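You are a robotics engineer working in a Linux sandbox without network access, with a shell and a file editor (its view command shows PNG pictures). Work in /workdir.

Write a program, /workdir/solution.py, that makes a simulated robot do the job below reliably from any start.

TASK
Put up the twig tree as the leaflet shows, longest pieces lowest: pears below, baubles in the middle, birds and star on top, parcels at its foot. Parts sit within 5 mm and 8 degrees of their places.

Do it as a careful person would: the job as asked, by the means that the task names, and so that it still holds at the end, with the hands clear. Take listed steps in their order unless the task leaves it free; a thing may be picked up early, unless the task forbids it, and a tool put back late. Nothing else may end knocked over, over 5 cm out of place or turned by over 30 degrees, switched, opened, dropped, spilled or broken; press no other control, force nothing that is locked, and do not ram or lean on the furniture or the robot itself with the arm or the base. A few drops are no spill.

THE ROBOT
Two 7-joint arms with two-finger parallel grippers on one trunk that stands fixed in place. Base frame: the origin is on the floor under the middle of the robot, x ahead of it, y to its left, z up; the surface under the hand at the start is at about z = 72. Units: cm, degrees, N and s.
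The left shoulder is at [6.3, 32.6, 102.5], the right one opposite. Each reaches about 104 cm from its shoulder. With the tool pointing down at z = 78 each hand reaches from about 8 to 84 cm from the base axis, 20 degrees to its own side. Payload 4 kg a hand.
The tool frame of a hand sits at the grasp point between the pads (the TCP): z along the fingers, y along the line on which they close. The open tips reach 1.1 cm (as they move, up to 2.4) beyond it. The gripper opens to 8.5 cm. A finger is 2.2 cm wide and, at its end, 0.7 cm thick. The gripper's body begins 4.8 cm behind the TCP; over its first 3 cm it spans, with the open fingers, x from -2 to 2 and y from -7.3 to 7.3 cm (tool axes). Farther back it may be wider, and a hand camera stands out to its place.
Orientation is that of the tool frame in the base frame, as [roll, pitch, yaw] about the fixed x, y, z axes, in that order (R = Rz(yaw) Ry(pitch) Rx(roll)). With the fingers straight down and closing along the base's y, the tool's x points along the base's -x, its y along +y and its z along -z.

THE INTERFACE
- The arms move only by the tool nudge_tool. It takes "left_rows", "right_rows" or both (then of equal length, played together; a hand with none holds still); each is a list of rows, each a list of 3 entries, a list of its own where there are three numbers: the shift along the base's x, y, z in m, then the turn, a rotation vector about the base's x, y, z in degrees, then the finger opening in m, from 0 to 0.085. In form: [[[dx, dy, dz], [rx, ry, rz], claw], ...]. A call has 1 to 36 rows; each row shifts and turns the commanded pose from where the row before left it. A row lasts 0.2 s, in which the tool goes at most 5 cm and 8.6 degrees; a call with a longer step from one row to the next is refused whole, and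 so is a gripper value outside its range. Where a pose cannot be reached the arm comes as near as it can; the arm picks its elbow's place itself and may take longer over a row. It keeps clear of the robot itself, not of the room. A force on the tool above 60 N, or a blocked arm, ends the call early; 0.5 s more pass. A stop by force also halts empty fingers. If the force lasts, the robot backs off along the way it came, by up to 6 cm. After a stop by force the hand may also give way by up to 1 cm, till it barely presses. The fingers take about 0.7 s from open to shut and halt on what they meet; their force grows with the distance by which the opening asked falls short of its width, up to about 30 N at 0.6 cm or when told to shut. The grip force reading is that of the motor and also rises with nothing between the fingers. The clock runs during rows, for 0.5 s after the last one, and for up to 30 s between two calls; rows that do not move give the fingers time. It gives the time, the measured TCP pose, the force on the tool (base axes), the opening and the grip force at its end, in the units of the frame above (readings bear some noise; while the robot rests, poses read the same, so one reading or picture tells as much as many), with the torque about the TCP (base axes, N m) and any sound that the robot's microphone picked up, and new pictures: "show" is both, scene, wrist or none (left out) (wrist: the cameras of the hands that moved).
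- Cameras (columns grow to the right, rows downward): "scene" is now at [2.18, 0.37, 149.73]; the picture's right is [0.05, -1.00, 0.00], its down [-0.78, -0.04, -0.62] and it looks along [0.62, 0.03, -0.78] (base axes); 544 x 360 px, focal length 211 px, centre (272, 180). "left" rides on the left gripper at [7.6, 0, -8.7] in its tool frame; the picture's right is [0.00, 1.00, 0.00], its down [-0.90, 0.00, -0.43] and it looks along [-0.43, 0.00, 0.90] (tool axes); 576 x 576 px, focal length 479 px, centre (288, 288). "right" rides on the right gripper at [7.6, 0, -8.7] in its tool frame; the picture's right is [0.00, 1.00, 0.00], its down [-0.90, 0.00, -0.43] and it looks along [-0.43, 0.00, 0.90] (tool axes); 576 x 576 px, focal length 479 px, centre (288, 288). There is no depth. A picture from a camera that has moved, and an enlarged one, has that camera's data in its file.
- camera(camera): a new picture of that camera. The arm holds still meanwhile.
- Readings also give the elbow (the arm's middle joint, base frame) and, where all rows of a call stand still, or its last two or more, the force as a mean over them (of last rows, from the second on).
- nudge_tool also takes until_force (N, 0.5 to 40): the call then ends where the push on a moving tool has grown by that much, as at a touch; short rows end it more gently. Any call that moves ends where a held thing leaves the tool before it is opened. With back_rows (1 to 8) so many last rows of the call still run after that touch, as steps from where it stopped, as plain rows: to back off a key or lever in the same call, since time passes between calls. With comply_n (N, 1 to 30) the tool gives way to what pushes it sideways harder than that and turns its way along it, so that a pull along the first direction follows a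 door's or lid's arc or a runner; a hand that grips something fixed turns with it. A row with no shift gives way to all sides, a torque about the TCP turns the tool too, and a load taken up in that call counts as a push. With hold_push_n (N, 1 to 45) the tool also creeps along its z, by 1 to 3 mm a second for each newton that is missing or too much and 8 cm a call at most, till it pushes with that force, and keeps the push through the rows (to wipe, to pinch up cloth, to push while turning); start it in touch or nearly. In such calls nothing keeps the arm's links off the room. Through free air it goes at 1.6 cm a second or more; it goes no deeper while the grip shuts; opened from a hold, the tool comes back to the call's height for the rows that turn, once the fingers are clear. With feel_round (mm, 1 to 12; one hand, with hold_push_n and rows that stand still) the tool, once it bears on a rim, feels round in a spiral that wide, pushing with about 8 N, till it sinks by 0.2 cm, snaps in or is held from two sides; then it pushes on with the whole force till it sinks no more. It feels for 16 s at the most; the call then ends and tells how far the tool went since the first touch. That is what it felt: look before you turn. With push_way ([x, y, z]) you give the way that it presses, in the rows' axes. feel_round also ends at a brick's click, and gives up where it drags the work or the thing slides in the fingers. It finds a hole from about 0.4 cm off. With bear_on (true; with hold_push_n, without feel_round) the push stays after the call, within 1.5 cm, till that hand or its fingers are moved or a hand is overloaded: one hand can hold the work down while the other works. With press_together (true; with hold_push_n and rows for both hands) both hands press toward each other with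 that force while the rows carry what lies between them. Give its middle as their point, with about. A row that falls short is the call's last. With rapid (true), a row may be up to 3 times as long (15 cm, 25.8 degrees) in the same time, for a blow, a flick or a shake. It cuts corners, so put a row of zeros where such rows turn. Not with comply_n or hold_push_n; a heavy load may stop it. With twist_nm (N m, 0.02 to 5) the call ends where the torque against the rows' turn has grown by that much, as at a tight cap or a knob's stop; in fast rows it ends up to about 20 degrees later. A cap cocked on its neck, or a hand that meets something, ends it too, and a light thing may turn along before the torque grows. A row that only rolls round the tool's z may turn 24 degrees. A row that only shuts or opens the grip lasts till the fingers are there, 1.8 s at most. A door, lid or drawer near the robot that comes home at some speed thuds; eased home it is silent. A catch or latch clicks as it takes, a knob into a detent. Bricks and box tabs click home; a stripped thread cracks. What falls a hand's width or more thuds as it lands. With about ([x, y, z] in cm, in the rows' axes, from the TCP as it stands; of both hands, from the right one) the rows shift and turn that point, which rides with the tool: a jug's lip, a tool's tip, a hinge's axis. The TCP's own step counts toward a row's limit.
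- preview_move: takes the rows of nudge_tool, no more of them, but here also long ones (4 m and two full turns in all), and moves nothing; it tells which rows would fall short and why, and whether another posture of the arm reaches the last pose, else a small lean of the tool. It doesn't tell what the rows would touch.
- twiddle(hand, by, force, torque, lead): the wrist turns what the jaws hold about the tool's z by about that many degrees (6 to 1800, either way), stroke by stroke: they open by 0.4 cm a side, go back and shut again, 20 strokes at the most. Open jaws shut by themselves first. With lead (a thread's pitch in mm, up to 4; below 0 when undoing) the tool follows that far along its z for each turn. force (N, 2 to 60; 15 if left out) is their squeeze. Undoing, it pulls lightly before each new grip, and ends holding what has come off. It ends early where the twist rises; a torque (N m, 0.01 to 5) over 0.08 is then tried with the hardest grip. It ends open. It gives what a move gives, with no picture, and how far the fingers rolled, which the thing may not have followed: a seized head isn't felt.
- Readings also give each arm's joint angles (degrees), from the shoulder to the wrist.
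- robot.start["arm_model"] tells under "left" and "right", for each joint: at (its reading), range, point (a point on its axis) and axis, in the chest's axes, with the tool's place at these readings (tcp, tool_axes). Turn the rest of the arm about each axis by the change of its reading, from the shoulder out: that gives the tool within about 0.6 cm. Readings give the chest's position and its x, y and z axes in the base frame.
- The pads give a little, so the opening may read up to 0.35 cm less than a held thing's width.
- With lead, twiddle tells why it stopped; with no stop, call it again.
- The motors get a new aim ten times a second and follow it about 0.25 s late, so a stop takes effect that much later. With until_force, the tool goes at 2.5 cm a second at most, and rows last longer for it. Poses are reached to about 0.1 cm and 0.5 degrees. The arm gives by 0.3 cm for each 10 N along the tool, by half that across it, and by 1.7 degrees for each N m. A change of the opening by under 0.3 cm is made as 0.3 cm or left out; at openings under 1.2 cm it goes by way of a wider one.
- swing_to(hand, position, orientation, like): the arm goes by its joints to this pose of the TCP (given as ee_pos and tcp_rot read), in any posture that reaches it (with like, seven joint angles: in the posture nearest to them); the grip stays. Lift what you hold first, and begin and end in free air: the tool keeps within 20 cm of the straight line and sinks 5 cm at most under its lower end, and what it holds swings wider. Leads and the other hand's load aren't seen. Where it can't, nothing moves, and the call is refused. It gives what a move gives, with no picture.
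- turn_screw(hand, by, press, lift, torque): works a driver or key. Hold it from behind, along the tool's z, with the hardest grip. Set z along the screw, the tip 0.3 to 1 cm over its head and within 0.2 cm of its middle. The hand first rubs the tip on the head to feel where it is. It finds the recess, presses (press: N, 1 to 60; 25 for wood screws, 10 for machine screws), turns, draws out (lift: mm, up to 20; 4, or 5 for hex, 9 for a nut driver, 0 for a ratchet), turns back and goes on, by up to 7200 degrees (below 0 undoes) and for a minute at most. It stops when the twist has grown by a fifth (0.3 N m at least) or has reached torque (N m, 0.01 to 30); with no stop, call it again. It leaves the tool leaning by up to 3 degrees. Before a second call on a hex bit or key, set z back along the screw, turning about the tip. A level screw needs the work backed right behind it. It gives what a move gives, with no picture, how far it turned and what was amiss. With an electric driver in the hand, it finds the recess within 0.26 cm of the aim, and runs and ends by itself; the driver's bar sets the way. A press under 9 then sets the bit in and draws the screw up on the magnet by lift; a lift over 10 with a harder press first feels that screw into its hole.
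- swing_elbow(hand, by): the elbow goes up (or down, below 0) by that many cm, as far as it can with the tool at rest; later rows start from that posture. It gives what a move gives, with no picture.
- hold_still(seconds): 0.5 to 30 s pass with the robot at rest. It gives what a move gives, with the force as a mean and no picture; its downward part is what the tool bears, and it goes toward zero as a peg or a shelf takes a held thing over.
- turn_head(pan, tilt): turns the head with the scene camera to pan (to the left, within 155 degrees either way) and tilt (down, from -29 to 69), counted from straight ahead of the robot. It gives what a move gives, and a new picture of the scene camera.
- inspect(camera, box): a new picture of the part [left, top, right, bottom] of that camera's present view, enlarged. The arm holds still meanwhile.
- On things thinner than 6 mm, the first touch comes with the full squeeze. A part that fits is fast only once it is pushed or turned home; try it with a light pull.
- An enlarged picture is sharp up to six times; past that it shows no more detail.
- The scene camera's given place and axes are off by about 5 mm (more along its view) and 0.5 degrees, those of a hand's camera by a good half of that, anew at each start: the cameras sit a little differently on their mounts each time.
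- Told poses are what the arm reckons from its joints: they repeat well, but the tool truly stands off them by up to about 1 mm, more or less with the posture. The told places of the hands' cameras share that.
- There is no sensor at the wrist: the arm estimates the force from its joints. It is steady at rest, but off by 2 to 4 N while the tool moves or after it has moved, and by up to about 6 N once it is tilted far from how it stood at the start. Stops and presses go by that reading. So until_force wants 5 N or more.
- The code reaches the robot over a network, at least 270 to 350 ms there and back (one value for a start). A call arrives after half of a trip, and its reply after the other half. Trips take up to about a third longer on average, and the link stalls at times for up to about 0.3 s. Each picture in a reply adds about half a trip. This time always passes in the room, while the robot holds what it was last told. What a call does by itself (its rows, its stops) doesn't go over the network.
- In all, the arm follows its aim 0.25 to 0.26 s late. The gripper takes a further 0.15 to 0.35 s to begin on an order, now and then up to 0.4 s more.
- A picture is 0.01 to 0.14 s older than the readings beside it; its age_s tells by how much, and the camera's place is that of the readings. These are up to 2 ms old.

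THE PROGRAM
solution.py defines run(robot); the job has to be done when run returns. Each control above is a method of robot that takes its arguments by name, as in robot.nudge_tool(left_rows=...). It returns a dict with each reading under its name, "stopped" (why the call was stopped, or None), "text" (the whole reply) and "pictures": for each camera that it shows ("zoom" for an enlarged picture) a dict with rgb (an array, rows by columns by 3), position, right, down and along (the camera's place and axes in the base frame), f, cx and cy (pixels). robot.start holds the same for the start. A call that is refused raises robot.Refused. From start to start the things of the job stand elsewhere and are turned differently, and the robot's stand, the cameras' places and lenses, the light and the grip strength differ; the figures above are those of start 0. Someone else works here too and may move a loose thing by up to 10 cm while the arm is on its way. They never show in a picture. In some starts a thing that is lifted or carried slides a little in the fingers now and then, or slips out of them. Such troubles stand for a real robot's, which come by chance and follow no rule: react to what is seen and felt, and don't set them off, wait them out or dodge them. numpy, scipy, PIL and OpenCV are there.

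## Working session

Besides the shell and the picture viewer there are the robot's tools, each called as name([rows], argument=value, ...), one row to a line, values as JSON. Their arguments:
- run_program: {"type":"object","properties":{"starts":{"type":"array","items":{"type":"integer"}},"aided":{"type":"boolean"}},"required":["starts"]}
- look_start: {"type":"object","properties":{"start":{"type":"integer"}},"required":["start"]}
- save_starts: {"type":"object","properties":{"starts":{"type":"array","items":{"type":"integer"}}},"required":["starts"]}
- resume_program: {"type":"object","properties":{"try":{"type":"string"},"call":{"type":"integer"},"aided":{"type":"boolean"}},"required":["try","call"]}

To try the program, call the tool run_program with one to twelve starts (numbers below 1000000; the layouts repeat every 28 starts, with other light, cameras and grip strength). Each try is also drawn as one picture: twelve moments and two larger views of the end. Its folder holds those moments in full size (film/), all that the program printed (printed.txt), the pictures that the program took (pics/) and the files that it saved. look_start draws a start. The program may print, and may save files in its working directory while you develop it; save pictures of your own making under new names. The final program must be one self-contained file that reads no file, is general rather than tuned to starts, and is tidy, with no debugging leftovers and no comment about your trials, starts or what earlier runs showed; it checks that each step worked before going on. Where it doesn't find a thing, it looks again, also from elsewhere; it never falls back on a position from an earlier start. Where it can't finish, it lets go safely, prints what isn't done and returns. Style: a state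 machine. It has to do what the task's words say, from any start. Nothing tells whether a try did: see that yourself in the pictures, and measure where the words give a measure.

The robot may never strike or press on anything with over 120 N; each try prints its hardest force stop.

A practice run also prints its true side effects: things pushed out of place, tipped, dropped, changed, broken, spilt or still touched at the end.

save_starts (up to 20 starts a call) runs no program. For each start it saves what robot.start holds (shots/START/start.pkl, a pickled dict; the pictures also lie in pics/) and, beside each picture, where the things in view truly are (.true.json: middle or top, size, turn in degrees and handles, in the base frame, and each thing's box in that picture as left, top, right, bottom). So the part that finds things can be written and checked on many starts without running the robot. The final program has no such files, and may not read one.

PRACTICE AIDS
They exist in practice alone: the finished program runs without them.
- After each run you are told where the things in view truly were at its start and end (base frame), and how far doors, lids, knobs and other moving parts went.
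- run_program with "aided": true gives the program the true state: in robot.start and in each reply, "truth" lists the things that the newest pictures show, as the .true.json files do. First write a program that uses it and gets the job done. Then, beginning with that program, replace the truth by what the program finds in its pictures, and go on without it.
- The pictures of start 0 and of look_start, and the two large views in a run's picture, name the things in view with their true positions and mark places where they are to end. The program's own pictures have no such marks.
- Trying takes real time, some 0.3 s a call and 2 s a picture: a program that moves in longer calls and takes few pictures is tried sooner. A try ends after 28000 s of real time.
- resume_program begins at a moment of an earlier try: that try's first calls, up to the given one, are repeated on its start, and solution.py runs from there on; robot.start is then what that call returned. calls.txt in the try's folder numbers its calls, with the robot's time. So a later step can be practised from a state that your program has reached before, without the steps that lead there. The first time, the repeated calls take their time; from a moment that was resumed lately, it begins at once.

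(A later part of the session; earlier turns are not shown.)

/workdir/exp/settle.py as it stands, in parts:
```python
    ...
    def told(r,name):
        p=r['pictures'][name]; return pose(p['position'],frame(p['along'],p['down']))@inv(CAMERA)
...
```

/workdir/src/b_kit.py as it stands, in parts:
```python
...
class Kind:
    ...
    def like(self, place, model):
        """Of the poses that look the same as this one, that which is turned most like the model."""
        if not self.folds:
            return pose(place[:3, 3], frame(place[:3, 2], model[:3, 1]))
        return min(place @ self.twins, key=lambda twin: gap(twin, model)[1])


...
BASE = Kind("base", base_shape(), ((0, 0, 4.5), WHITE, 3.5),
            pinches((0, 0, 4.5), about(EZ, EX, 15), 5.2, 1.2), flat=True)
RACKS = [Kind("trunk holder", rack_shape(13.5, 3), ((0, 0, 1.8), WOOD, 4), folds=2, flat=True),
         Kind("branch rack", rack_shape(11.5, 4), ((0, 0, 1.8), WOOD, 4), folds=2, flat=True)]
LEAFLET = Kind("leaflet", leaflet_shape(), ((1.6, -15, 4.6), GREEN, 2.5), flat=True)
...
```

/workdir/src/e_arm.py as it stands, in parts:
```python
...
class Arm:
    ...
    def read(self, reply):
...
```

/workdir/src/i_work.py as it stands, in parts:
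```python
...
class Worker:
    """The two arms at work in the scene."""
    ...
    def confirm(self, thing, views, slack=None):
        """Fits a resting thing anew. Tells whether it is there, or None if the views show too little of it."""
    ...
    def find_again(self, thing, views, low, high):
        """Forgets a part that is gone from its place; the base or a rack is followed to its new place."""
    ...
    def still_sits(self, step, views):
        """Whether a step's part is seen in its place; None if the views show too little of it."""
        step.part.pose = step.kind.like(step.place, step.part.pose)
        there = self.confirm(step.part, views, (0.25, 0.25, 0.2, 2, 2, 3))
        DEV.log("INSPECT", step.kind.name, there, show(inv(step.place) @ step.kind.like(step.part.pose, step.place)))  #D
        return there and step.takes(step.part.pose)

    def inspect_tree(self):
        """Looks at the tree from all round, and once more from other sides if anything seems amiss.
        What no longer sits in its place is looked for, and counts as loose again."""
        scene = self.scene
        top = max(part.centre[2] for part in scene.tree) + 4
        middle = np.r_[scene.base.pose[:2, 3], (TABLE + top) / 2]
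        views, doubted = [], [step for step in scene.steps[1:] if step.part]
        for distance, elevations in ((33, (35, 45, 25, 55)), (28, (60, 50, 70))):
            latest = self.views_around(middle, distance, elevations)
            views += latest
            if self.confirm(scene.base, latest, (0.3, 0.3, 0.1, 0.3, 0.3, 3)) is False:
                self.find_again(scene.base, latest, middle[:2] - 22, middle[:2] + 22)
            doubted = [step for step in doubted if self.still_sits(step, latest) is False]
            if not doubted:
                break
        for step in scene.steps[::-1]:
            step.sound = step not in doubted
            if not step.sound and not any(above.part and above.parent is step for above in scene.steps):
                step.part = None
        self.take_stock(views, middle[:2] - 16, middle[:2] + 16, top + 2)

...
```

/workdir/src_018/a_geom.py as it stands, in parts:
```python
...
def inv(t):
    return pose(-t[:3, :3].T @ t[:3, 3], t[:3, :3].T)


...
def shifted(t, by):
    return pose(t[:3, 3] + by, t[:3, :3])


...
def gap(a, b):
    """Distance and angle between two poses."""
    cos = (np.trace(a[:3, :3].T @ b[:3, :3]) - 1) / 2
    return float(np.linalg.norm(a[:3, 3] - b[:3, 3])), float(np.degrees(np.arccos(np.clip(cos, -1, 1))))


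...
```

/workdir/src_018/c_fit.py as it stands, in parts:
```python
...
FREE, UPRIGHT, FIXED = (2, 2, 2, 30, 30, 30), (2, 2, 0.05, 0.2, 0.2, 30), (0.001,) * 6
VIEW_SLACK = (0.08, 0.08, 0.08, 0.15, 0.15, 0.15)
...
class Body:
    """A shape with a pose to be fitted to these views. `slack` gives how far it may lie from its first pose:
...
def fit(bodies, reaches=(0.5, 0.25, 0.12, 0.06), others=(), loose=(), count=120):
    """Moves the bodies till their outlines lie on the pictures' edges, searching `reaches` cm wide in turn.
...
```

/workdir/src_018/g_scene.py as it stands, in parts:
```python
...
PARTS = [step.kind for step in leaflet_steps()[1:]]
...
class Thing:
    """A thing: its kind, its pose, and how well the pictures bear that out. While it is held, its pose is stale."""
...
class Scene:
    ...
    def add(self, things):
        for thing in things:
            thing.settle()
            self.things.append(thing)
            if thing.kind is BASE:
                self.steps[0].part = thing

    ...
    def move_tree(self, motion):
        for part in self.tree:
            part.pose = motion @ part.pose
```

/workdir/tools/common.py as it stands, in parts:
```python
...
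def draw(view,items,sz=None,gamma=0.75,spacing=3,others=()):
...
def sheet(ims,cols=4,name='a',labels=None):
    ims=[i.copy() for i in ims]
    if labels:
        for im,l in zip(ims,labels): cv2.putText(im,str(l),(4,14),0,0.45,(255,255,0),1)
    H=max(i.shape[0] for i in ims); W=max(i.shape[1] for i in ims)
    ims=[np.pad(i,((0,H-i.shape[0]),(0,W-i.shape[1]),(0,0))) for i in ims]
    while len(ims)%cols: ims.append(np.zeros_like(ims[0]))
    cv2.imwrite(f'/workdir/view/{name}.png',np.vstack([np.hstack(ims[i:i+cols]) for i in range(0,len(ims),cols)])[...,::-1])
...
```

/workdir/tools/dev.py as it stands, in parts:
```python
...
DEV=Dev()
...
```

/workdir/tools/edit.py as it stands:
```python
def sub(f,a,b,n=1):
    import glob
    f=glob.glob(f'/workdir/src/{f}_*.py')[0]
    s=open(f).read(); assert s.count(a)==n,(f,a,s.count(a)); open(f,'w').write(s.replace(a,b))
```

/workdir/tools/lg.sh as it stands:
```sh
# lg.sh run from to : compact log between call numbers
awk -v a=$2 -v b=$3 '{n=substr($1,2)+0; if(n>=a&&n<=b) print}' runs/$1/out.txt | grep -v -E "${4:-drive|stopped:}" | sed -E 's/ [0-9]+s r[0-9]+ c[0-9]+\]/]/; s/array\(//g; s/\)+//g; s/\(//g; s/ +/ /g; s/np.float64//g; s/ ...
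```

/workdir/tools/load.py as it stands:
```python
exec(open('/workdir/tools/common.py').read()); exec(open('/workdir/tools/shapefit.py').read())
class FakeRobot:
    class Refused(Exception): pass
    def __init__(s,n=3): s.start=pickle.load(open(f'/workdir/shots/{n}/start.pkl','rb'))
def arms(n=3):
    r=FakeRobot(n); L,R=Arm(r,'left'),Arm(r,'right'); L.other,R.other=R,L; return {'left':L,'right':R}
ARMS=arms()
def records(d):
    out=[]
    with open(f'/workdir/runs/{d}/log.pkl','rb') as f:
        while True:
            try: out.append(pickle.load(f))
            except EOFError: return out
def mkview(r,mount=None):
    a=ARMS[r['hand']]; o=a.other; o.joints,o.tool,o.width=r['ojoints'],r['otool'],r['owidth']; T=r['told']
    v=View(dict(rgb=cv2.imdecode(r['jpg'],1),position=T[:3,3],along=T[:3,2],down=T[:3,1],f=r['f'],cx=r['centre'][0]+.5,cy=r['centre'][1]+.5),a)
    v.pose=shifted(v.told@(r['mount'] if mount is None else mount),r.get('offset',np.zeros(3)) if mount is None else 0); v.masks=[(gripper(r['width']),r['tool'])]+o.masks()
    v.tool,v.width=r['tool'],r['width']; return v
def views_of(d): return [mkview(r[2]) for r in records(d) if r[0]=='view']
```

```bash
cd /workdir && for r in 021_start50 022_start60 022_start62; do echo "== $r"; grep -B7 "sight left" runs/$r/out.txt | cut -c1-200; done; cat exp/v1.py
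```

```text
== 021_start50
[64 112s r108 c6] drive right 5 (0.20743000250613924, 0.19911612860041203) [-39.3  60.  -82.7  58.6  65.7  85.5 160.6] 71
[66 124s r132 c10] drive right 34 (0.2308640284400863, 0.36055503856129784) [-71.1  12.3 -43.   98.    5.   65.8 -62.5] 11
[68 130s r135 c10] drive left 10 (0.025725936097021833, 0.3221460575646377) [ -44.7   63.2  -73.2   91.3   36.8   50.8 -130.3] 61
[70 134s r138 c10] drive left 9 (0.1039327187792574, 0.5749178515747472) [  -9.3   39.6  -57.6  108.1   70.6   51.9 -137. ] 35
[72 141s r143 c10] drive left 28 (0.08266390660554096, 0.35996528916845166) [ -0.8  46.4 -63.3 117.4  90.3  67.9  56.3] 43
[74 144s r145 c10] drive left 7 (0.06609466812059833, 0.20162789688897503) [ -8.   47.1 -66.6 104.7  75.7  65.2  31.1] 46
[76 146s r147 c10] drive left 5 (0.12361712119794141, 0.3635755796115328) [-25.7  63.2 -77.8  75.5  49.9  74.9  65.8] 66
[77 146s r148 c11] sight left [0.38 0.93 0.72 0.84 0.91] [-0.07  0.18 -0.17 -0.05  0.19 -0.41] [61.19 14.95 71.78] 0.8621118664741516
== 022_start60
[64 106s r107 c6] drive right 5 (0.0669966598211039, 0.22360677195410825) [-39.9  59.4 -81.9  59.3  64.6  84.7 160.7] 70
[67 120s r137 c10] drive right 34 (0.1670835330164876, 0.608276191841226) [-82.3  17.1 -60.2  97.2  12.7  67.1 -70.7] 19
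[69 126s r149 c10] drive left 13 (0.15838260094867934, 0.36640650308063144) [ -27.9   64.7  -68.8   77.7   36.3   52.2 -134.6] 60
[71 129s r152 c11] drive left 9 (0.14189543128519286, 0.4919846731991557) [   5.8   47.7  -51.7   87.8   67.4   58.7 -130.9] 38
[73 137s r158 c11] drive left 31 (0.22636161026475163, 0.4544421413769118) [ -6.   49.4 -62.6 110.4  97.   52.2  82.8] 44
[75 141s r161 c11] drive left 9 (0.0978278033742875, 0.3716796118799162) [  7.7  53.6 -58.7  82.4  72.2  69.6  39.7] 46
[77 143s r163 c11] drive left 5 (0.0775946640117945, 0.3662692045162112) [ -7.3  66.6 -71.4  52.8  48.8  80.   69.2] 65
[78 143s r166 c11] sight left [0.22 0.93 0.62 0.82 0.39] [-0.05 -0.13 -0.02  0.03 -0.05 -0.05] [67.5   5.05 71.9 ] 0.9564468860626221
== 022_start62
[64 107s r108 c6] drive right 5 (0.10514572316535012, 0.3153240122113497) [-39.5  59.3 -81.4  58.9  64.1  84.8 160.5] 69
[67 121s r146 c10] drive right 34 (0.12527754869252464, 0.2450201541352395) [-82.6  17.  -60.9  97.5  12.4  66.9 -70.6] 19
[69 127s r150 c10] drive left 13 (0.14587198630894277, 0.14771155402145764) [ -27.8   62.2  -68.1   84.3   36.6   47.3 -138.6] 57
[71 130s r154 c11] drive left 9 (0.05924728405798421, 0.3441612427576728) [   9.8   46.4  -50.4   89.8   66.9   59.1 -135.9] 36
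[73 138s r159 c11] drive left 31 (0.10624946941844365, 0.3462048487713157) [ -1.9  48.1 -62.  112.5  96.6  53.9  78.5] 43
[75 141s r162 c11] drive left 9 (0.09563507284927707, 0.1792330428115673) [ 11.   52.2 -57.9  84.9  71.6  69.6  35.3] 45
[77 143s r165 c11] drive left 5 (0.0912057603365708, 0.23344632060556766) [ -7.6  65.1 -72.1  59.7  49.4  77.1  63.5] 64
[78 143s r167 c11] sight left [0.23 0.93 0.8  0.83 0.92] [-0.39  0.1   0.93 -0.03  0.14  0.01] [64.59  3.32 71.8 ] 0.7676537036895752
exec(open('/workdir/tools/load.py').read())
d=sys.argv[1]; ids=[int(a) for a in sys.argv[2:]]
R=[r for r in records(d) if r[0]=='view']
ims=[]
for i in ids:
    r=[x for x in R if x[1]==i][0][2]
    im=cv2.imdecode(r['jpg'],1); ims.append(cv2.resize((255*(im/255.)**0.75).astype(np.uint8),(480,480)))
sheet(ims,min(len(ims),3),labels=ids)
```

```bash
cd /workdir && cat > exp/c1.py <<'E'
exec(open('/workdir/tools/load.py').read())
ims=[];lab=[]
for d,xyz,yaw in (('022_start62',(64.6,3.4,72),114),('022_start60',(67.4,5.3,72),-87),('021_start50',(61.1,15.1,72),None)):
    R=[r for r in records(d) if r[0]=='view']
    loc=[r[2] for r in records(d) if r[0]=='locate'][0]
    base=loc['out'][0][0]
    later=[r for r in R if r[2]['hand']=='left'][-1][2]
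    ids=[r for r in R if 64<r[2]['call']<=78 and r[2]['hand']=='left']
    print(d,[(r[1],r[2]['call']) for r in ids])
    for r in ids[:3]:
        v=mkview(r[2]); v.pose=shifted(v.told@later['mount'],later['offset'])
        ims.append(draw(v,[(BASE.shape,base)],480)); lab.append(f'{d} {r[1]}')
sheet(ims,3,labels=lab)
E
python3 exp/c1.py
```

```text
022_start62 [(26, 70), (27, 72), (28, 74), (29, 76), (30, 78)]
022_start60 [(26, 70), (27, 72), (28, 74), (29, 76), (30, 78)]
021_start50 [(26, 69), (27, 71), (28, 73), (29, 75), (30, 77)]
```

View /workdir/view/a.png

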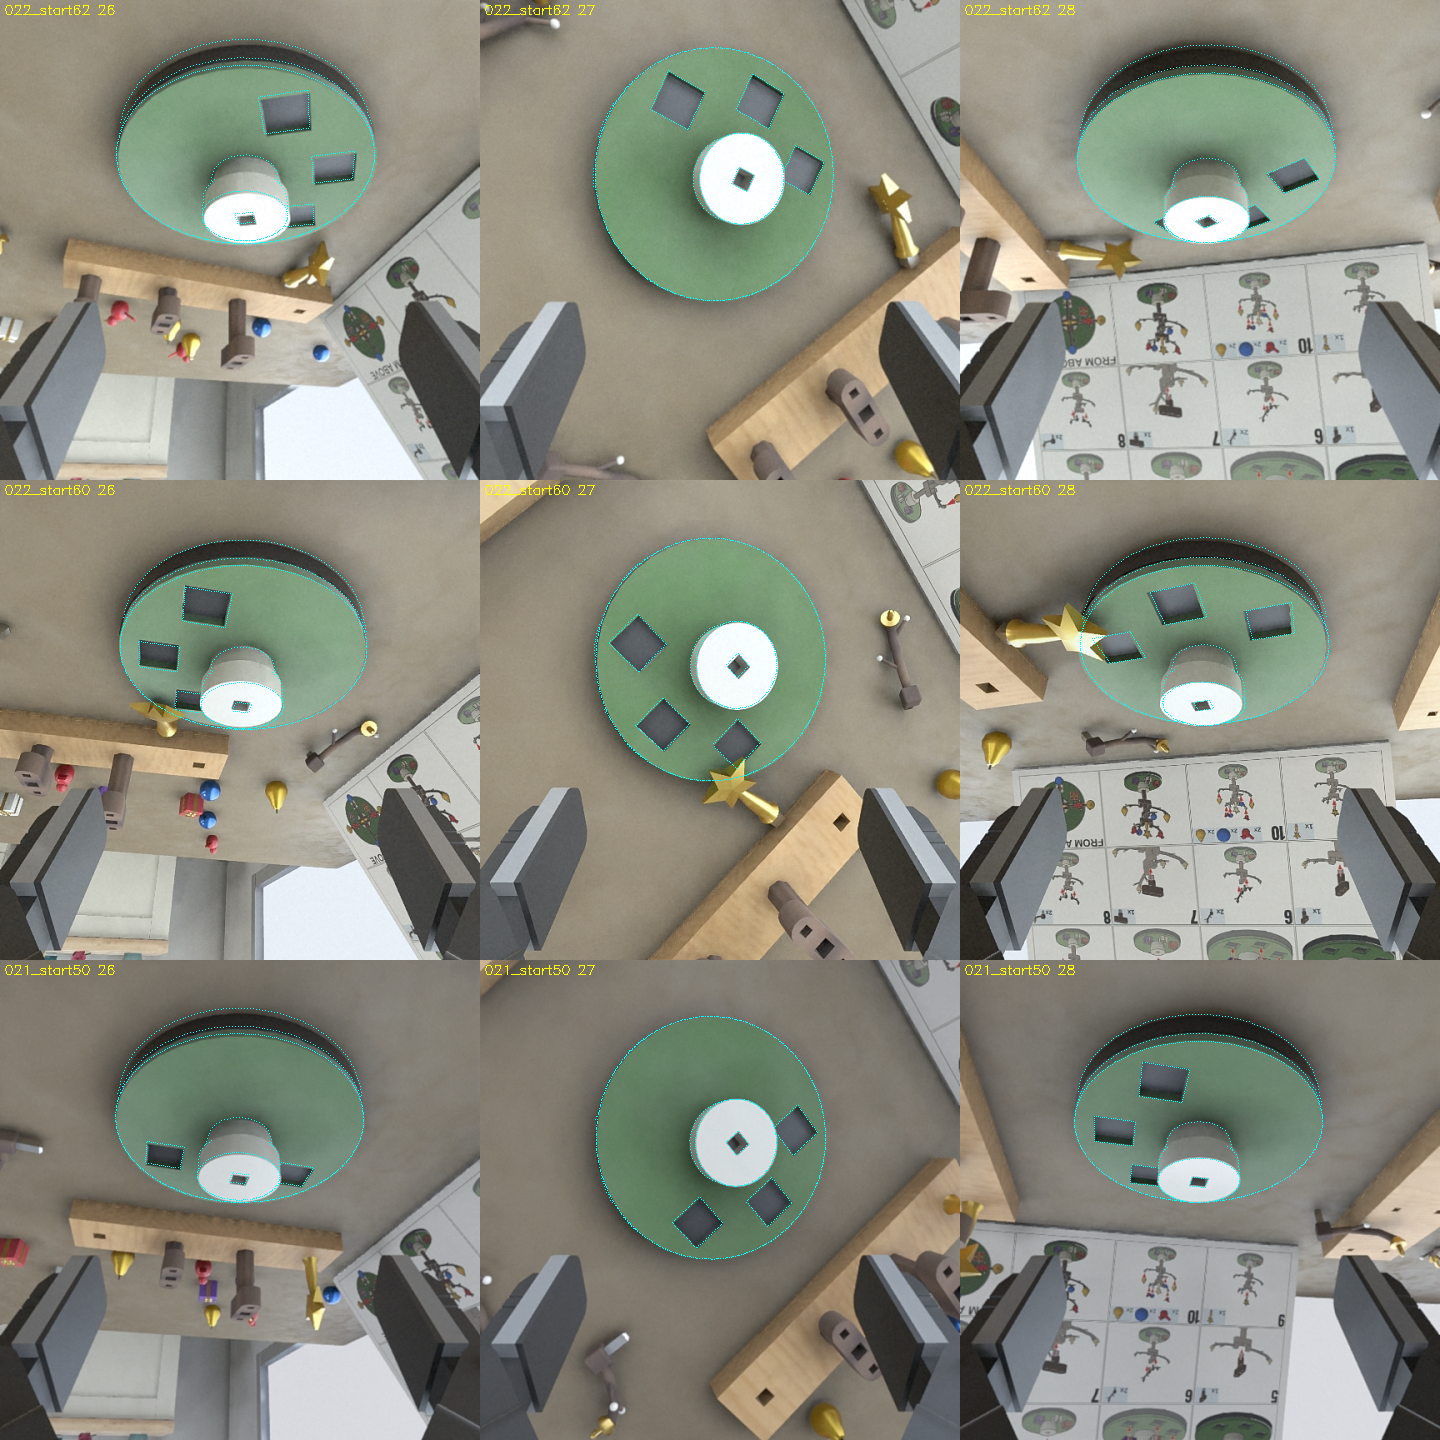

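```bash
cd /workdir && grep -n "def best_views" -A16 src/d_find.py; cat tools/endviews.py; cat > exp/i1.py <<'E'
exec(open('/workdir/tools/load.py').read())
import re,time
DEV.on=False
K={k.name:k for k in set(PARTS+RACKS+[BASE,LEAFLET])}
def setup(d):
    call=[int(re.match(r'\[(\d+)',l)[1]) for l in open(f'/workdir/runs/{d}/out.txt') if '== INSPECT' in l][-1]
    Rs=records(d); R={r[1]:r[2] for r in Rs if r[0]=='view'}
    rec=[r[2] for r in Rs if r[0]=='locate' and r[1]>call and r[2]['bodies'][0][0]=='base'][0]
    ids=[n for n in R if call<R[n]['call']<=rec['call']]
    w=Worker(FakeRobot()); sc=w.scene
    sc.add([Thing(BASE,rec['out'][0][0])]); sc.base.pose=rec['out'][0][0]
    sc.things+=[Thing(K[n],p) for n,p in rec['others']]
    for st in sc.steps[1:]:
        st.part=min([t for t in sc.loose if t.kind is st.kind],key=lambda t:gap(t.pose,st.place)[0])
    vs=[]
    for n in ids:
        v=mkview(R[n]); v.n=n; vs.append(v)
    return w,vs
if __name__=='__main__':
  for d in sys.argv[1:]:
    out=[]
    for mode in (0,1,2):
        w,vs=setup(d); sc=w.scene; t=time.process_time()
        if mode:
            sl=VIEW_SLACK if mode==1 else tuple(2*np.array(VIEW_SLACK))
            fit([Body(*p.solid,vs,FIXED) for p in sc.tree],(0.4,0.2,0.1),loose=[([v],sl) for v in vs],count=60)
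        t1=time.process_time()-t
        res=[w.still_sits(st,vs) for st in sc.steps[1:]]
        offs=[gap(st.kind.like(st.part.pose,st.place),st.place) for st in sc.steps[1:]]
        out.append(f'F{sum(r is not None and not r for r in res)} N{sum(r is None for r in res)} off {max(o[0] for o in offs):.2f} {max(o[1] for o in offs):.1f} t{t1:.1f}/{time.process_time()-t:.1f}')
    print(d,' | '.join(out),flush=True)
E
timeout 570 python3 exp/i1.py 022_start62 022_start60 021_start50 022_start67 022_start59 022_start56 022_start57 022_start58
```

```text
202:def best_views(views, shape, place, count):
203-    """The views that show most of a shape at this pose, at the largest size."""
204-    points = apply(place, shape.points[::max(1, len(shape.points) // 24)])
205-    shown = []
206-    for view in views:
207-        inside = view.inside(view.project(points))
208-        share = (inside & ~view.hidden(points)).mean() if inside.any() else 0
209-        shown.append(share ** 2 * view.scale(points.mean(0)))
210-    return [views[k] for k in np.argsort(shown)[::-1][:count] if shown[k] > 0.1 * max(shown)]
211-
212-
213-def sighting(volume, kind, place, upright, reaches):
214-    """A thing fitted to the volume's views from this pose on. An upright one is given more credit."""
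215-    body = Body(kind.shape, place, best_views(volume.views, kind.shape, place, 5), UPRIGHT if upright else FREE)
216-    fit([body], reaches, [thing.solid for thing in volume.known])
217-    colour = volume.score(kind, body.pose[:3, :3], body.pose[:3, 3])
218-    sunk = max(TABLE - 0.2 - apply(body.pose, kind.shape.firm_points)[:, 2].min(), 0)
"""sheet of the last inspection pictures of runs, and the worst offsets"""
exec(open('/workdir/tools/load.py').read()); import re
ims=[];lab=[]
for d in sys.argv[1:]:
    R=[r[2] for r in records(d) if r[0]=='view'][-4:]
    for r in R:
        v=mkview(r); im=(255*(v.rgb/255.)**0.8).astype(np.uint8); ims.append(cv2.resize(im,(300,300),interpolation=cv2.INTER_AREA)); lab.append(d)
    L=[l for l in open(f'/workdir/runs/{d}/out.txt') if '] INSPECT' in l][-19:]
    E=np.array([[float(x) for x in re.findall(r'-?\d+\.\d*',l[l.rindex('['):])] for l in L])
    print(d,len(L),'unconfirmed',sum('True' not in l for l in L),'worst off %.2f askew %.1f'%(np.linalg.norm(E[:,:3],axis=1).max(),np.linalg.norm(E[:,3:],axis=1).max()))
sheet(ims,4,labels=lab)
022_start62 F5 N0 off 0.41 4.2 t0.0/17.4 | F0 N0 off 0.25 2.1 t1.3/8.7 | F0 N0 off 0.24 2.3 t0.7/7.9
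022_start60 F0 N0 off 0.16 1.9 t0.0/16.8 | F0 N0 off 0.16 1.9 t1.1/4.6 | F0 N0 off 0.18 2.2 t1.2/4.8
021_start50 F2 N0 off 0.42 4.0 t0.0/17.6 | F0 N0 off 0.13 1.9 t1.4/5.3 | F0 N0 off 0.14 2.0 t1.3/4.8
022_start67 F1 N0 off 0.15 3.7 t0.0/13.2 | F0 N0 off 0.14 1.8 t1.5/7.8 | F0 N0 off 0.14 1.7 t1.4/6.7
022_start59 F0 N0 off 0.22 3.6 t0.0/5.2 | F0 N0 off 0.13 3.5 t1.4/4.9 | F0 N0 off 0.13 3.5 t1.4/5.1
022_start56 F0 N0 off 0.12 2.1 t0.0/4.7 | F0 N0 off 0.14 1.5 t1.2/4.6 | F0 N0 off 0.15 1.5 t1.2/4.9
022_start57 F0 N0 off 0.13 1.6 t0.0/4.5 | F0 N0 off 0.13 1.7 t1.2/4.1 | F0 N0 off 0.13 1.7 t1.2/5.5
022_start58 F0 N0 off 0.14 1.8 t0.0/4.5 | F0 N0 off 0.12 1.8 t1.2/5.4 | F0 N0 off 0.13 1.8 t1.2/5.1
```

```bash
cd /workdir && python3 - <<'E'
exec(open('tools/edit.py').read())
sub('i','''    def inspect_tree(self):
''','''    def sight_tree(self, views):
        """Finds where the tree now stands, and lets the views give way a little till they agree about it."""
        scene, base, before = self.scene, self.scene.base, self.scene.base.pose
        if self.confirm(base, views, (0.3, 0.3, 0.1, 0.3, 0.3, 3)) is False:
            self.find_again(base, views, before[:2, 3] - 22, before[:2, 3] + 22)
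        else:
            motion, base.pose = base.pose @ inv(before), before
            scene.move_tree(motion)
        fit([Body(*part.solid, views, FIXED) for part in scene.tree], (0.4, 0.2, 0.1),
            loose=[([view], VIEW_SLACK) for view in views], count=60)

    def inspect_tree(self):
''')
sub('i','''            if self.confirm(scene.base, latest, (0.3, 0.3, 0.1, 0.3, 0.3, 3)) is False:
                self.find_again(scene.base, latest, middle[:2] - 22, middle[:2] + 22)
''','''            self.sight_tree(latest)
''')
E
bash tools/lg.sh 022_start67 420 475 "drive" | cut -c1-250
```

```text
[423] loc 0.8s | pear v161:0.87/75 v162:0.87/49 v160:0.91/47 [.02 .01 .03 -0.1 0.0 1.4] | long branch v161:0.64/46 v162:0.85/140 v160:0.88/131 [.12 .10 .04 0.2 0.5 1.1] cam[-.02 .03 .05 -0.0 -0.0 0.0]
[423] hover [-0.15 -0.2 -0.01 0.12 0.23 -0.96]
[426] loc 0.1s | pear v163:0.86/75 v164:0.88/48 [.00 .01 -.00 -0.0 -0.1 1.6] | long branch v163:0.72/45 v164:0.83/140 [.03 .09 -.00 -0.1 0.2 -0.7] cam[-.04 .04 .04 -0.1 -0.1 -0.0]
[426] hover [-0.08 -0.05 0.02 0.18 -0.37 0.23]
[427] push None [0.02 0.02 -0.07 -0.44 0.04 0.2 ] [-0.8 -0.7 1.4]
[429] loc 0.9s | pear v165:0.89/75 v166:0.87/45 [-.02 .01 -.04 0.0 -0.0 0.9] | long branch v165:0.60/25 v166:0.82/83 [-.23 -.20 .08 0.3 0.1 0.3] cam[-.05 .01 .03 -0.0 -0.1 -0.0]
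[436] loc 0.7s | pear v168:0.86/75 v169:0.93/47 v167:0.89/50 [.00 .01 .01 -0.0 -0.0 1.3] | long branch v168:0.64/49 v169:0.87/127 v167:0.84/145 [.19 .18 -.02 0.2 0.2 0.0] cam[.00 .04 .02 -0.1 0.0 -0.0]
[436] hover [-0.16 -0.23 0.05 0.08 0.08 -0.12]
[439] loc 0.1s | pear v170:0.86/74 v171:0.89/47 [.02 .01 .02 -0.0 0.1 1.0] | long branch v170:0.69/44 v171:0.83/125 [.01 .06 .03 -0.1 0.2 -0.5] cam[.02 .05 .01 -0.1 0.0 -0.0]
[439] hover [-0. 0.01 0.06 0.03 0.15 0.42]
[440] push None [-0.01 -0. -0.12 0.03 0.18 0.38] [-2.3 -1.2 -0.4]
[442] loc 0.4s | pear v172:0.88/75 v173:0.85/36 [-.02 .01 -.03 0.1 -0.1 0.8] | long branch v172:0.62/22 v173:0.84/73 [-.20 -.21 .07 0.3 0.4 -0.3] cam[-.01 .04 .02 -0.1 -0.0 -0.0]
[443] !! TROUBLE the pear does not go in 
[443] == RECOVER pear
[445] == CHOOSE pear
[445] == CARRY pear
[445] == SEAT pear
[447] loc 0.3s | pear v174:0.91/75 [-.06 .00 -.06 -0.1 -0.0 0.1] | long branch v174:0.91/67 [.14 .12 .17 -0.0 0.6 0.9]
[451] loc 0.1s | pear v175:0.86/76 v176:0.88/37 [.07 .01 .09 0.1 0.4 0.4] | long branch v175:0.65/45 v176:0.86/152 [-.03 .10 -.08 0.0 0.2 -0.6] cam[-.01 .04 .02 -0.1 -0.0 -0.0]
[451] hover [0.1 0.04 0.19 0.12 0.12 0.45]
[452] push None [0.02 0.03 -0.12 0.07 0.08 0.33] [-0.7 -1.6 -0.2]
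[454] loc 1.0s | pear v177:0.91/75 v178:0.84/40 [-.01 .01 -.03 0.1 -0.3 0.5] | long branch v177:0.37/22 v178:0.84/102 [-.02 .03 -.05 0.7 0.1 -0.9] cam[-.02 .04 .00 -0.1 -0.0 -0.0]
[458] == VERIFY pear
[458] loc 0.5s | pear v179:0.89/80 v180:0.85/91 [-.08 -.01 .05 -0.0 1.4 0.4] | long branch v179:0.81/48 v180:0.85/106 [-.08 -.18 .18 0.5 1.2 2.1] cam[-.02 .03 -.00 -0.1 -0.0 -0.0]
[458] SITS pear [-0.04 0.07 -0.02 0.2 1.25 -0. ]
[458] == CHOOSE pear
[458] options [0.8]
[458] == PICK_UP pear
[458] pick pear [69.49 -22.08 72. ] 0.8 right 2.76 4.16 [0.43 -0.25 -0.87]
[462] loc 0.0s | pear v181:0.72/75 [-.01 -.00 -.02 -0.0 -0.0 1.4]
[464] grip right pear 2.76 2.64 [-0.4 -0.7 -1.8]
[465] == CARRY pear
[465] == SEAT pear
[469] loc 0.0s | pear v182:0.95/60 [.03 -.03 -.25 -0.0 -0.6 -0.6] | long branch v182:0.88/56 [-.05 .03 .05 0.0 0.1 0.3]
[473] loc 0.1s | pear v183:0.81/61 v184:0.85/64 [-.02 .03 .15 0.2 0.2 -1.8] | long branch v183:0.77/58 v184:0.81/118 [-.01 .02 .03 0.1 0.8 0.1] cam[-.08 -.01 -.04 0.0 -0.1 -0.0]
[473] hover [-0.05 -0.01 0.21 0.31 0.16 0.18]
[474] push None [-0.01 -0. -0.08 0.08 0.17 -0.36] [0.3 -2.5 1.5]
```

```bash
cd /workdir && bash tools/lg.sh 022_start59 344 362 "drive" | cut -c1-230; echo; bash tools/lg.sh 022_start60 100 140 "drive|loc" | cut -c1-230; echo;  bash tools/lg.sh 022_start58 508 520 "drive" | cut -c1-230; echo;  bash tools/lg.sh 022_start68 182 200 "drive" | cut -c1-230; echo; grep -E "== (PUT_DOWN|HAND_OVER|REARRANGE|SURVEY|LOOK_AGAIN|EXAMINE|MOVE_BASE)|pick " runs/022_start70/out.txt | cut -c1-140
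```

```text
[347] == VERIFY short branch
[347] loc 0.1s | short branch v132:0.80/125 v133:0.83/132 [.01 -.03 .04 -0.4 2.2 0.3] | short trunk piece v132:0.84/179 v133:0.77/173 [.02 -.00 .03 -0.3 -0.2 0.0] cam[.04 .01 .10 -0.0 0.1 0.0]
[347] SITS short branch [0.11 -0.02 0.02 -0.03 1.17 -0.21]
[347] == CHOOSE short branch
[347] options [7.5]
[347] == PICK_UP short branch
[347] pick short branch [44.07 5.05 72.71] 7.5 left 0.6 2.0 [-0.43 -0.29 -0.86]
[349] loc 0.0s | short branch v134:0.63/130 [.02 -.05 .04 -0.5 0.5 1.7]
[351] stopped: left stopped in row 1 left hand: the held thing left the tool; the commanded pose is now the measured one [-0.7 -1.3 1.4]
[351] grip left short branch 0.6 0.0 [-0.7 -1.3 1.4]
[352] !! TROUBLE the fingers missed the short branch 
[352] == RECOVER short branch
[353] == CHOOSE short branch
[353] options [inf]
[353] == REARRANGE short branch
[353] == PICK_UP 
[353] pick short branch [44.05 5.01 72.66] 1.8 left 0.7 2.0999999999999996 [0.3 -0.18 -0.94]
[358] loc 0.4s | short branch v135:0.61/141 [.17 -.04 1.16 -1.7 -14.0 1.2]
[358] == CHOOSE 
[358] options [inf]
[358] == REARRANGE short branch
[358] == PICK_UP 
[358] pick short branch [43.03 4.43 72.67] 1.2 left 0.7 2.0999999999999996 [-0.05 -0.42 -0.9 ]
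[360] loc 0.5s | short branch v136:0.57/147 [-.04 .20 -.00 1.4 0.5 -2.7]
[362] grip left short branch 0.7 0.84 [0.1 -0.2 1.9]

[100] stopped: left stopped in row 10 left hand: FORCE; the commanded pose now lies on the row's line, as far along as the tool got [0.2 0.7 4.1]
[103] == CHOOSE 
[103] == MAKE_ROOM 
[103] site [55.5 3.37 71.98] [67.5 5.37 71.98]
[103] == PICK_UP 
[103] pick star [63.31 -5.94 73.03] 2.2 left 1.2 2.5999999999999996 [0.36 -0.17 -0.92]
[108] !! TROUBLE the star is not where it was 
[108] == RECOVER 
[109] == LOOK_AGAIN 
[118] found ['star', 0.51, [63.22, -6.05, 73.1 ], 'long trunk piece', 0.5, [59.7, -10.85, 74.21]] of 2
[118] == CHOOSE 
[118] == MAKE_ROOM 
[118] site [55.46 3.25 72.01] [67.46 5.25 72.01]
[118] == PICK_UP 
[118] pick star [63.22 -6.05 72.91] 1.2 left 4.18 5.58 [-0. 0.06 -1. ]
[122] == CHOOSE 
[122] == MAKE_ROOM 
[122] site [55.46 3.25 72.01] [67.46 5.25 72.01]
[122] == PICK_UP 
[122] pick star [63.19 -5.89 73.01] 1.0 right 4.18 5.58 [0.11 0.06 -0.99]
[128] grip right star 4.18 4.17 [-2.2 0.2 0.1]
[129] == CARRY 
[129] == PUT_DOWN 
[137] !! TROUBLE the star is not where it was 
[137] == RECOVER 
[138] == LOOK_AGAIN 

[508] == VERIFY bird
[508] loc 0.6s | bird v196:0.87/87 v197:0.90/85 [-.07 -.04 .05 -0.9 1.0 -1.3] | short branch v196:0.67/42 v197:0.87/94 [-.11 .01 .16 0.5 1.3 0.3] cam[.00 .03 .01 -0.0 0.0 0.0]
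[508] SITS bird [-0.04 -0.06 0.01 -0.25 1.2 -1.2 ]
[508] == CHOOSE bird
[508] options [0.9]
[508] == PICK_UP bird
[508] pick bird [64.78 -34.88 72. ] 0.9 right 2.1 3.5 [-0.23 -0.11 -0.97]
[510] loc 0.0s | bird v198:0.93/95 [-.09 -.06 -.04 -0.0 0.1 0.3]
[512] grip right bird 2.1 0.0 [-0.1 1.2 0.6]
[513] !! TROUBLE the fingers missed the bird 
[513] == RECOVER bird
[514] == CHOOSE bird
[514] options [2.4]
[514] == PICK_UP bird
[514] pick bird [64.72 -34.97 71.96] 2.4 right 2.1 3.5 [-0.24 -0.11 -0.97]
[516] loc 0.3s | bird v199:0.06/95 [.02 -.02 -.00 -0.0 -0.0 0.9]
[516] !! TROUBLE the bird is not where it was 
[516] == RECOVER bird
[517] == LOOK_AGAIN bird

[183] == VERIFY long trunk piece
[183] loc 0.1s | long trunk piece v70:0.84/188 v71:0.75/79 [-.01 -.01 -.01 -0.3 -0.1 0.1] | base v70:0.90/351 v71:0.89/222 [-.02 .01 .00 -0.1 -0.0 0.1] cam[.08 .03 -.10 0.0 0.1 0.1]
[183] SITS long trunk piece [0.04 -0.05 -0.02 -0.26 -0.21 0.21]
[183] == CHOOSE long trunk piece
[183] options [5.2, 6.3, 5.2, 5.3]
[183] == PICK_UP long branch
[183] pick long branch [50.52 38.82 73.58] 5.2 left 0.6 2.0 [0.09 0.28 -0.96]
[185] loc 0.0s | long branch v72:0.70/116 [.15 .01 .06 -1.2 -0.2 -0.4]
[187] grip left long branch 0.6 1.27 [0. -0.8 -0.8]
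[188] !! TROUBLE the fingers missed the long branch 
[188] == RECOVER long branch
[189] == CHOOSE long branch
[189] options [5.7, 6.3, 5.7, 5.3]
[189] == PICK_UP long branch
[189] pick long branch [62.01 38.8 72.8 ] 5.3 left 0.7 2.0999999999999996 [0.24 -0.54 -0.81]
[192] loc 0.0s | long branch v73:0.84/120 [.21 -.09 .00 0.2 0.0 0.3]
[194] grip left long branch 0.7 0.71 [0.6 -0.3 0.5]
[195] == CARRY long branch
[195] == HAND_OVER long branch
[199] loc 0.3s | long branch v74:0.63/84 [.04 .31 .18 13.4 1.3 0.1]

[8 15s r13 c3] == SURVEY 
[90 180s r307 c45] == SURVEY 
[147 310s r436 c55] pick short branch [57.32 -1.5  72.78] 0.5 left 0.7 2.0999999999999996 [ 0.07  0.12 -0.99]
[152 332s r449 c55] == PUT_DOWN 
[158 371s r643 c120] == MOVE_BASE 
[166 395s r666 c125] pick purple parcel [ 64.38 -25.44  72.01] 0.0 right 2.4 3.8 [ 0.  0. -1.]
[186 434s r702 c126] pick red parcel [ 59.32 -34.27  72.06] 0.1 right 2.4 3.8 [ 0. -0. -1.]
[205 468s r734 c127] == SURVEY red parcel
[264 566s r813 c132] == SURVEY red parcel
[323 674s r901 c139] == SURVEY red parcel
[381 779s r991 c147] pick white parcel [ 45.17 -19.88  72.  ] 0.3 right 2.4 3.8 [ 0.19 -0.17 -0.97]
[403 827s r1040 c149] pick long trunk piece [ 71.59 -10.91  74.22] 0.2 right 1.92 3.32 [ 0.01  0.26 -0.97]
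[421 863s r1084 c150] pick long branch [58.55 17.24 73.62] 1.1 left 1.3 2.7 [ 0.12 -0.43 -0.9 ]
[441 908s r1131 c152] pick long branch [42.95 23.08 73.65] 1.3 left 1.3 2.7 [-0.43  0.13 -0.9 ]
[459 941s r1169 c154] pick medium trunk piece [ 45.28 -10.49  73.61] 0.0 left 1.92 3.32 [-0. -0. -1.]
[478 978s r1219 c158] pick medium branch [75.85 23.48 73.77] 2.4 left 1.3 2.7 [-0.04 -0.13 -0.99]
[496 1011s r1258 c163] pick medium branch [85.67 40.69 72.69] 7.6 left 0.7 2.0999999999999996 [ 0.38  0.48 -0.79]
[503 1030s r1272 c164] == HAND_OVER medium branch
[533 1095s r1340 c166] pick short trunk piece [ 64.18 -10.64  74.25] 0.7 left 1.92 3.32 [-0.01 -0.26 -0.97]
[555 1143s r1400 c175] pick short branch [64.34 43.55 72.63] 5.9 left 0.7 2.0999999999999996 [-0.06 -0.12 -0.99]
[560 1165s r1412 c175] == HAND_OVER short branch
[587 1227s r1475 c180] pick short branch [44.28 35.62 72.79] 7.8 left 0.6 2.0 [ 0.04 -0.5  -0.86]
[592 1243s r1485 c181] == HAND_OVER short branch
[616 1288s r1539 c184] pick star [ 82.84 -12.63  73.54] 1.7 right 4.18 5.58 [ 0.5  -0.01 -0.87]
[637 1327s r1579 c186] pick pear [ 71.66 -33.56  72.08] 0.1 right 2.76 4.16 [ 0. -0. -1.]
[656 1362s r1613 c189] pick pear [ 83.16 -20.09  72.03] 3.3 right 2.76 4.16 [ 0.31  0.81 -0.5 ]
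[676 1398s r1644 c191] pick bauble [ 72.87 -25.46  72.03] 0.2 right 2.6 4.0 [-0.04  0.26 -0.97]
[697 1443s r1687 c192] pick bauble [ 86.99 -31.97  72.01] 0.8 right 2.6 4.0 [ 0.44  0.25 -0.87]
[720 1493s r1735 c194] pick bird [ 54.01 -28.99  72.07] 0.6 right 2.1 3.5 [ 0.17  0.2  -0.97]
[740 1538s r1790 c197] pick bird [ 70.24 -17.85  72.05] 0.7 right 2.1 3.5 [-0.01  0.26 -0.97]
```

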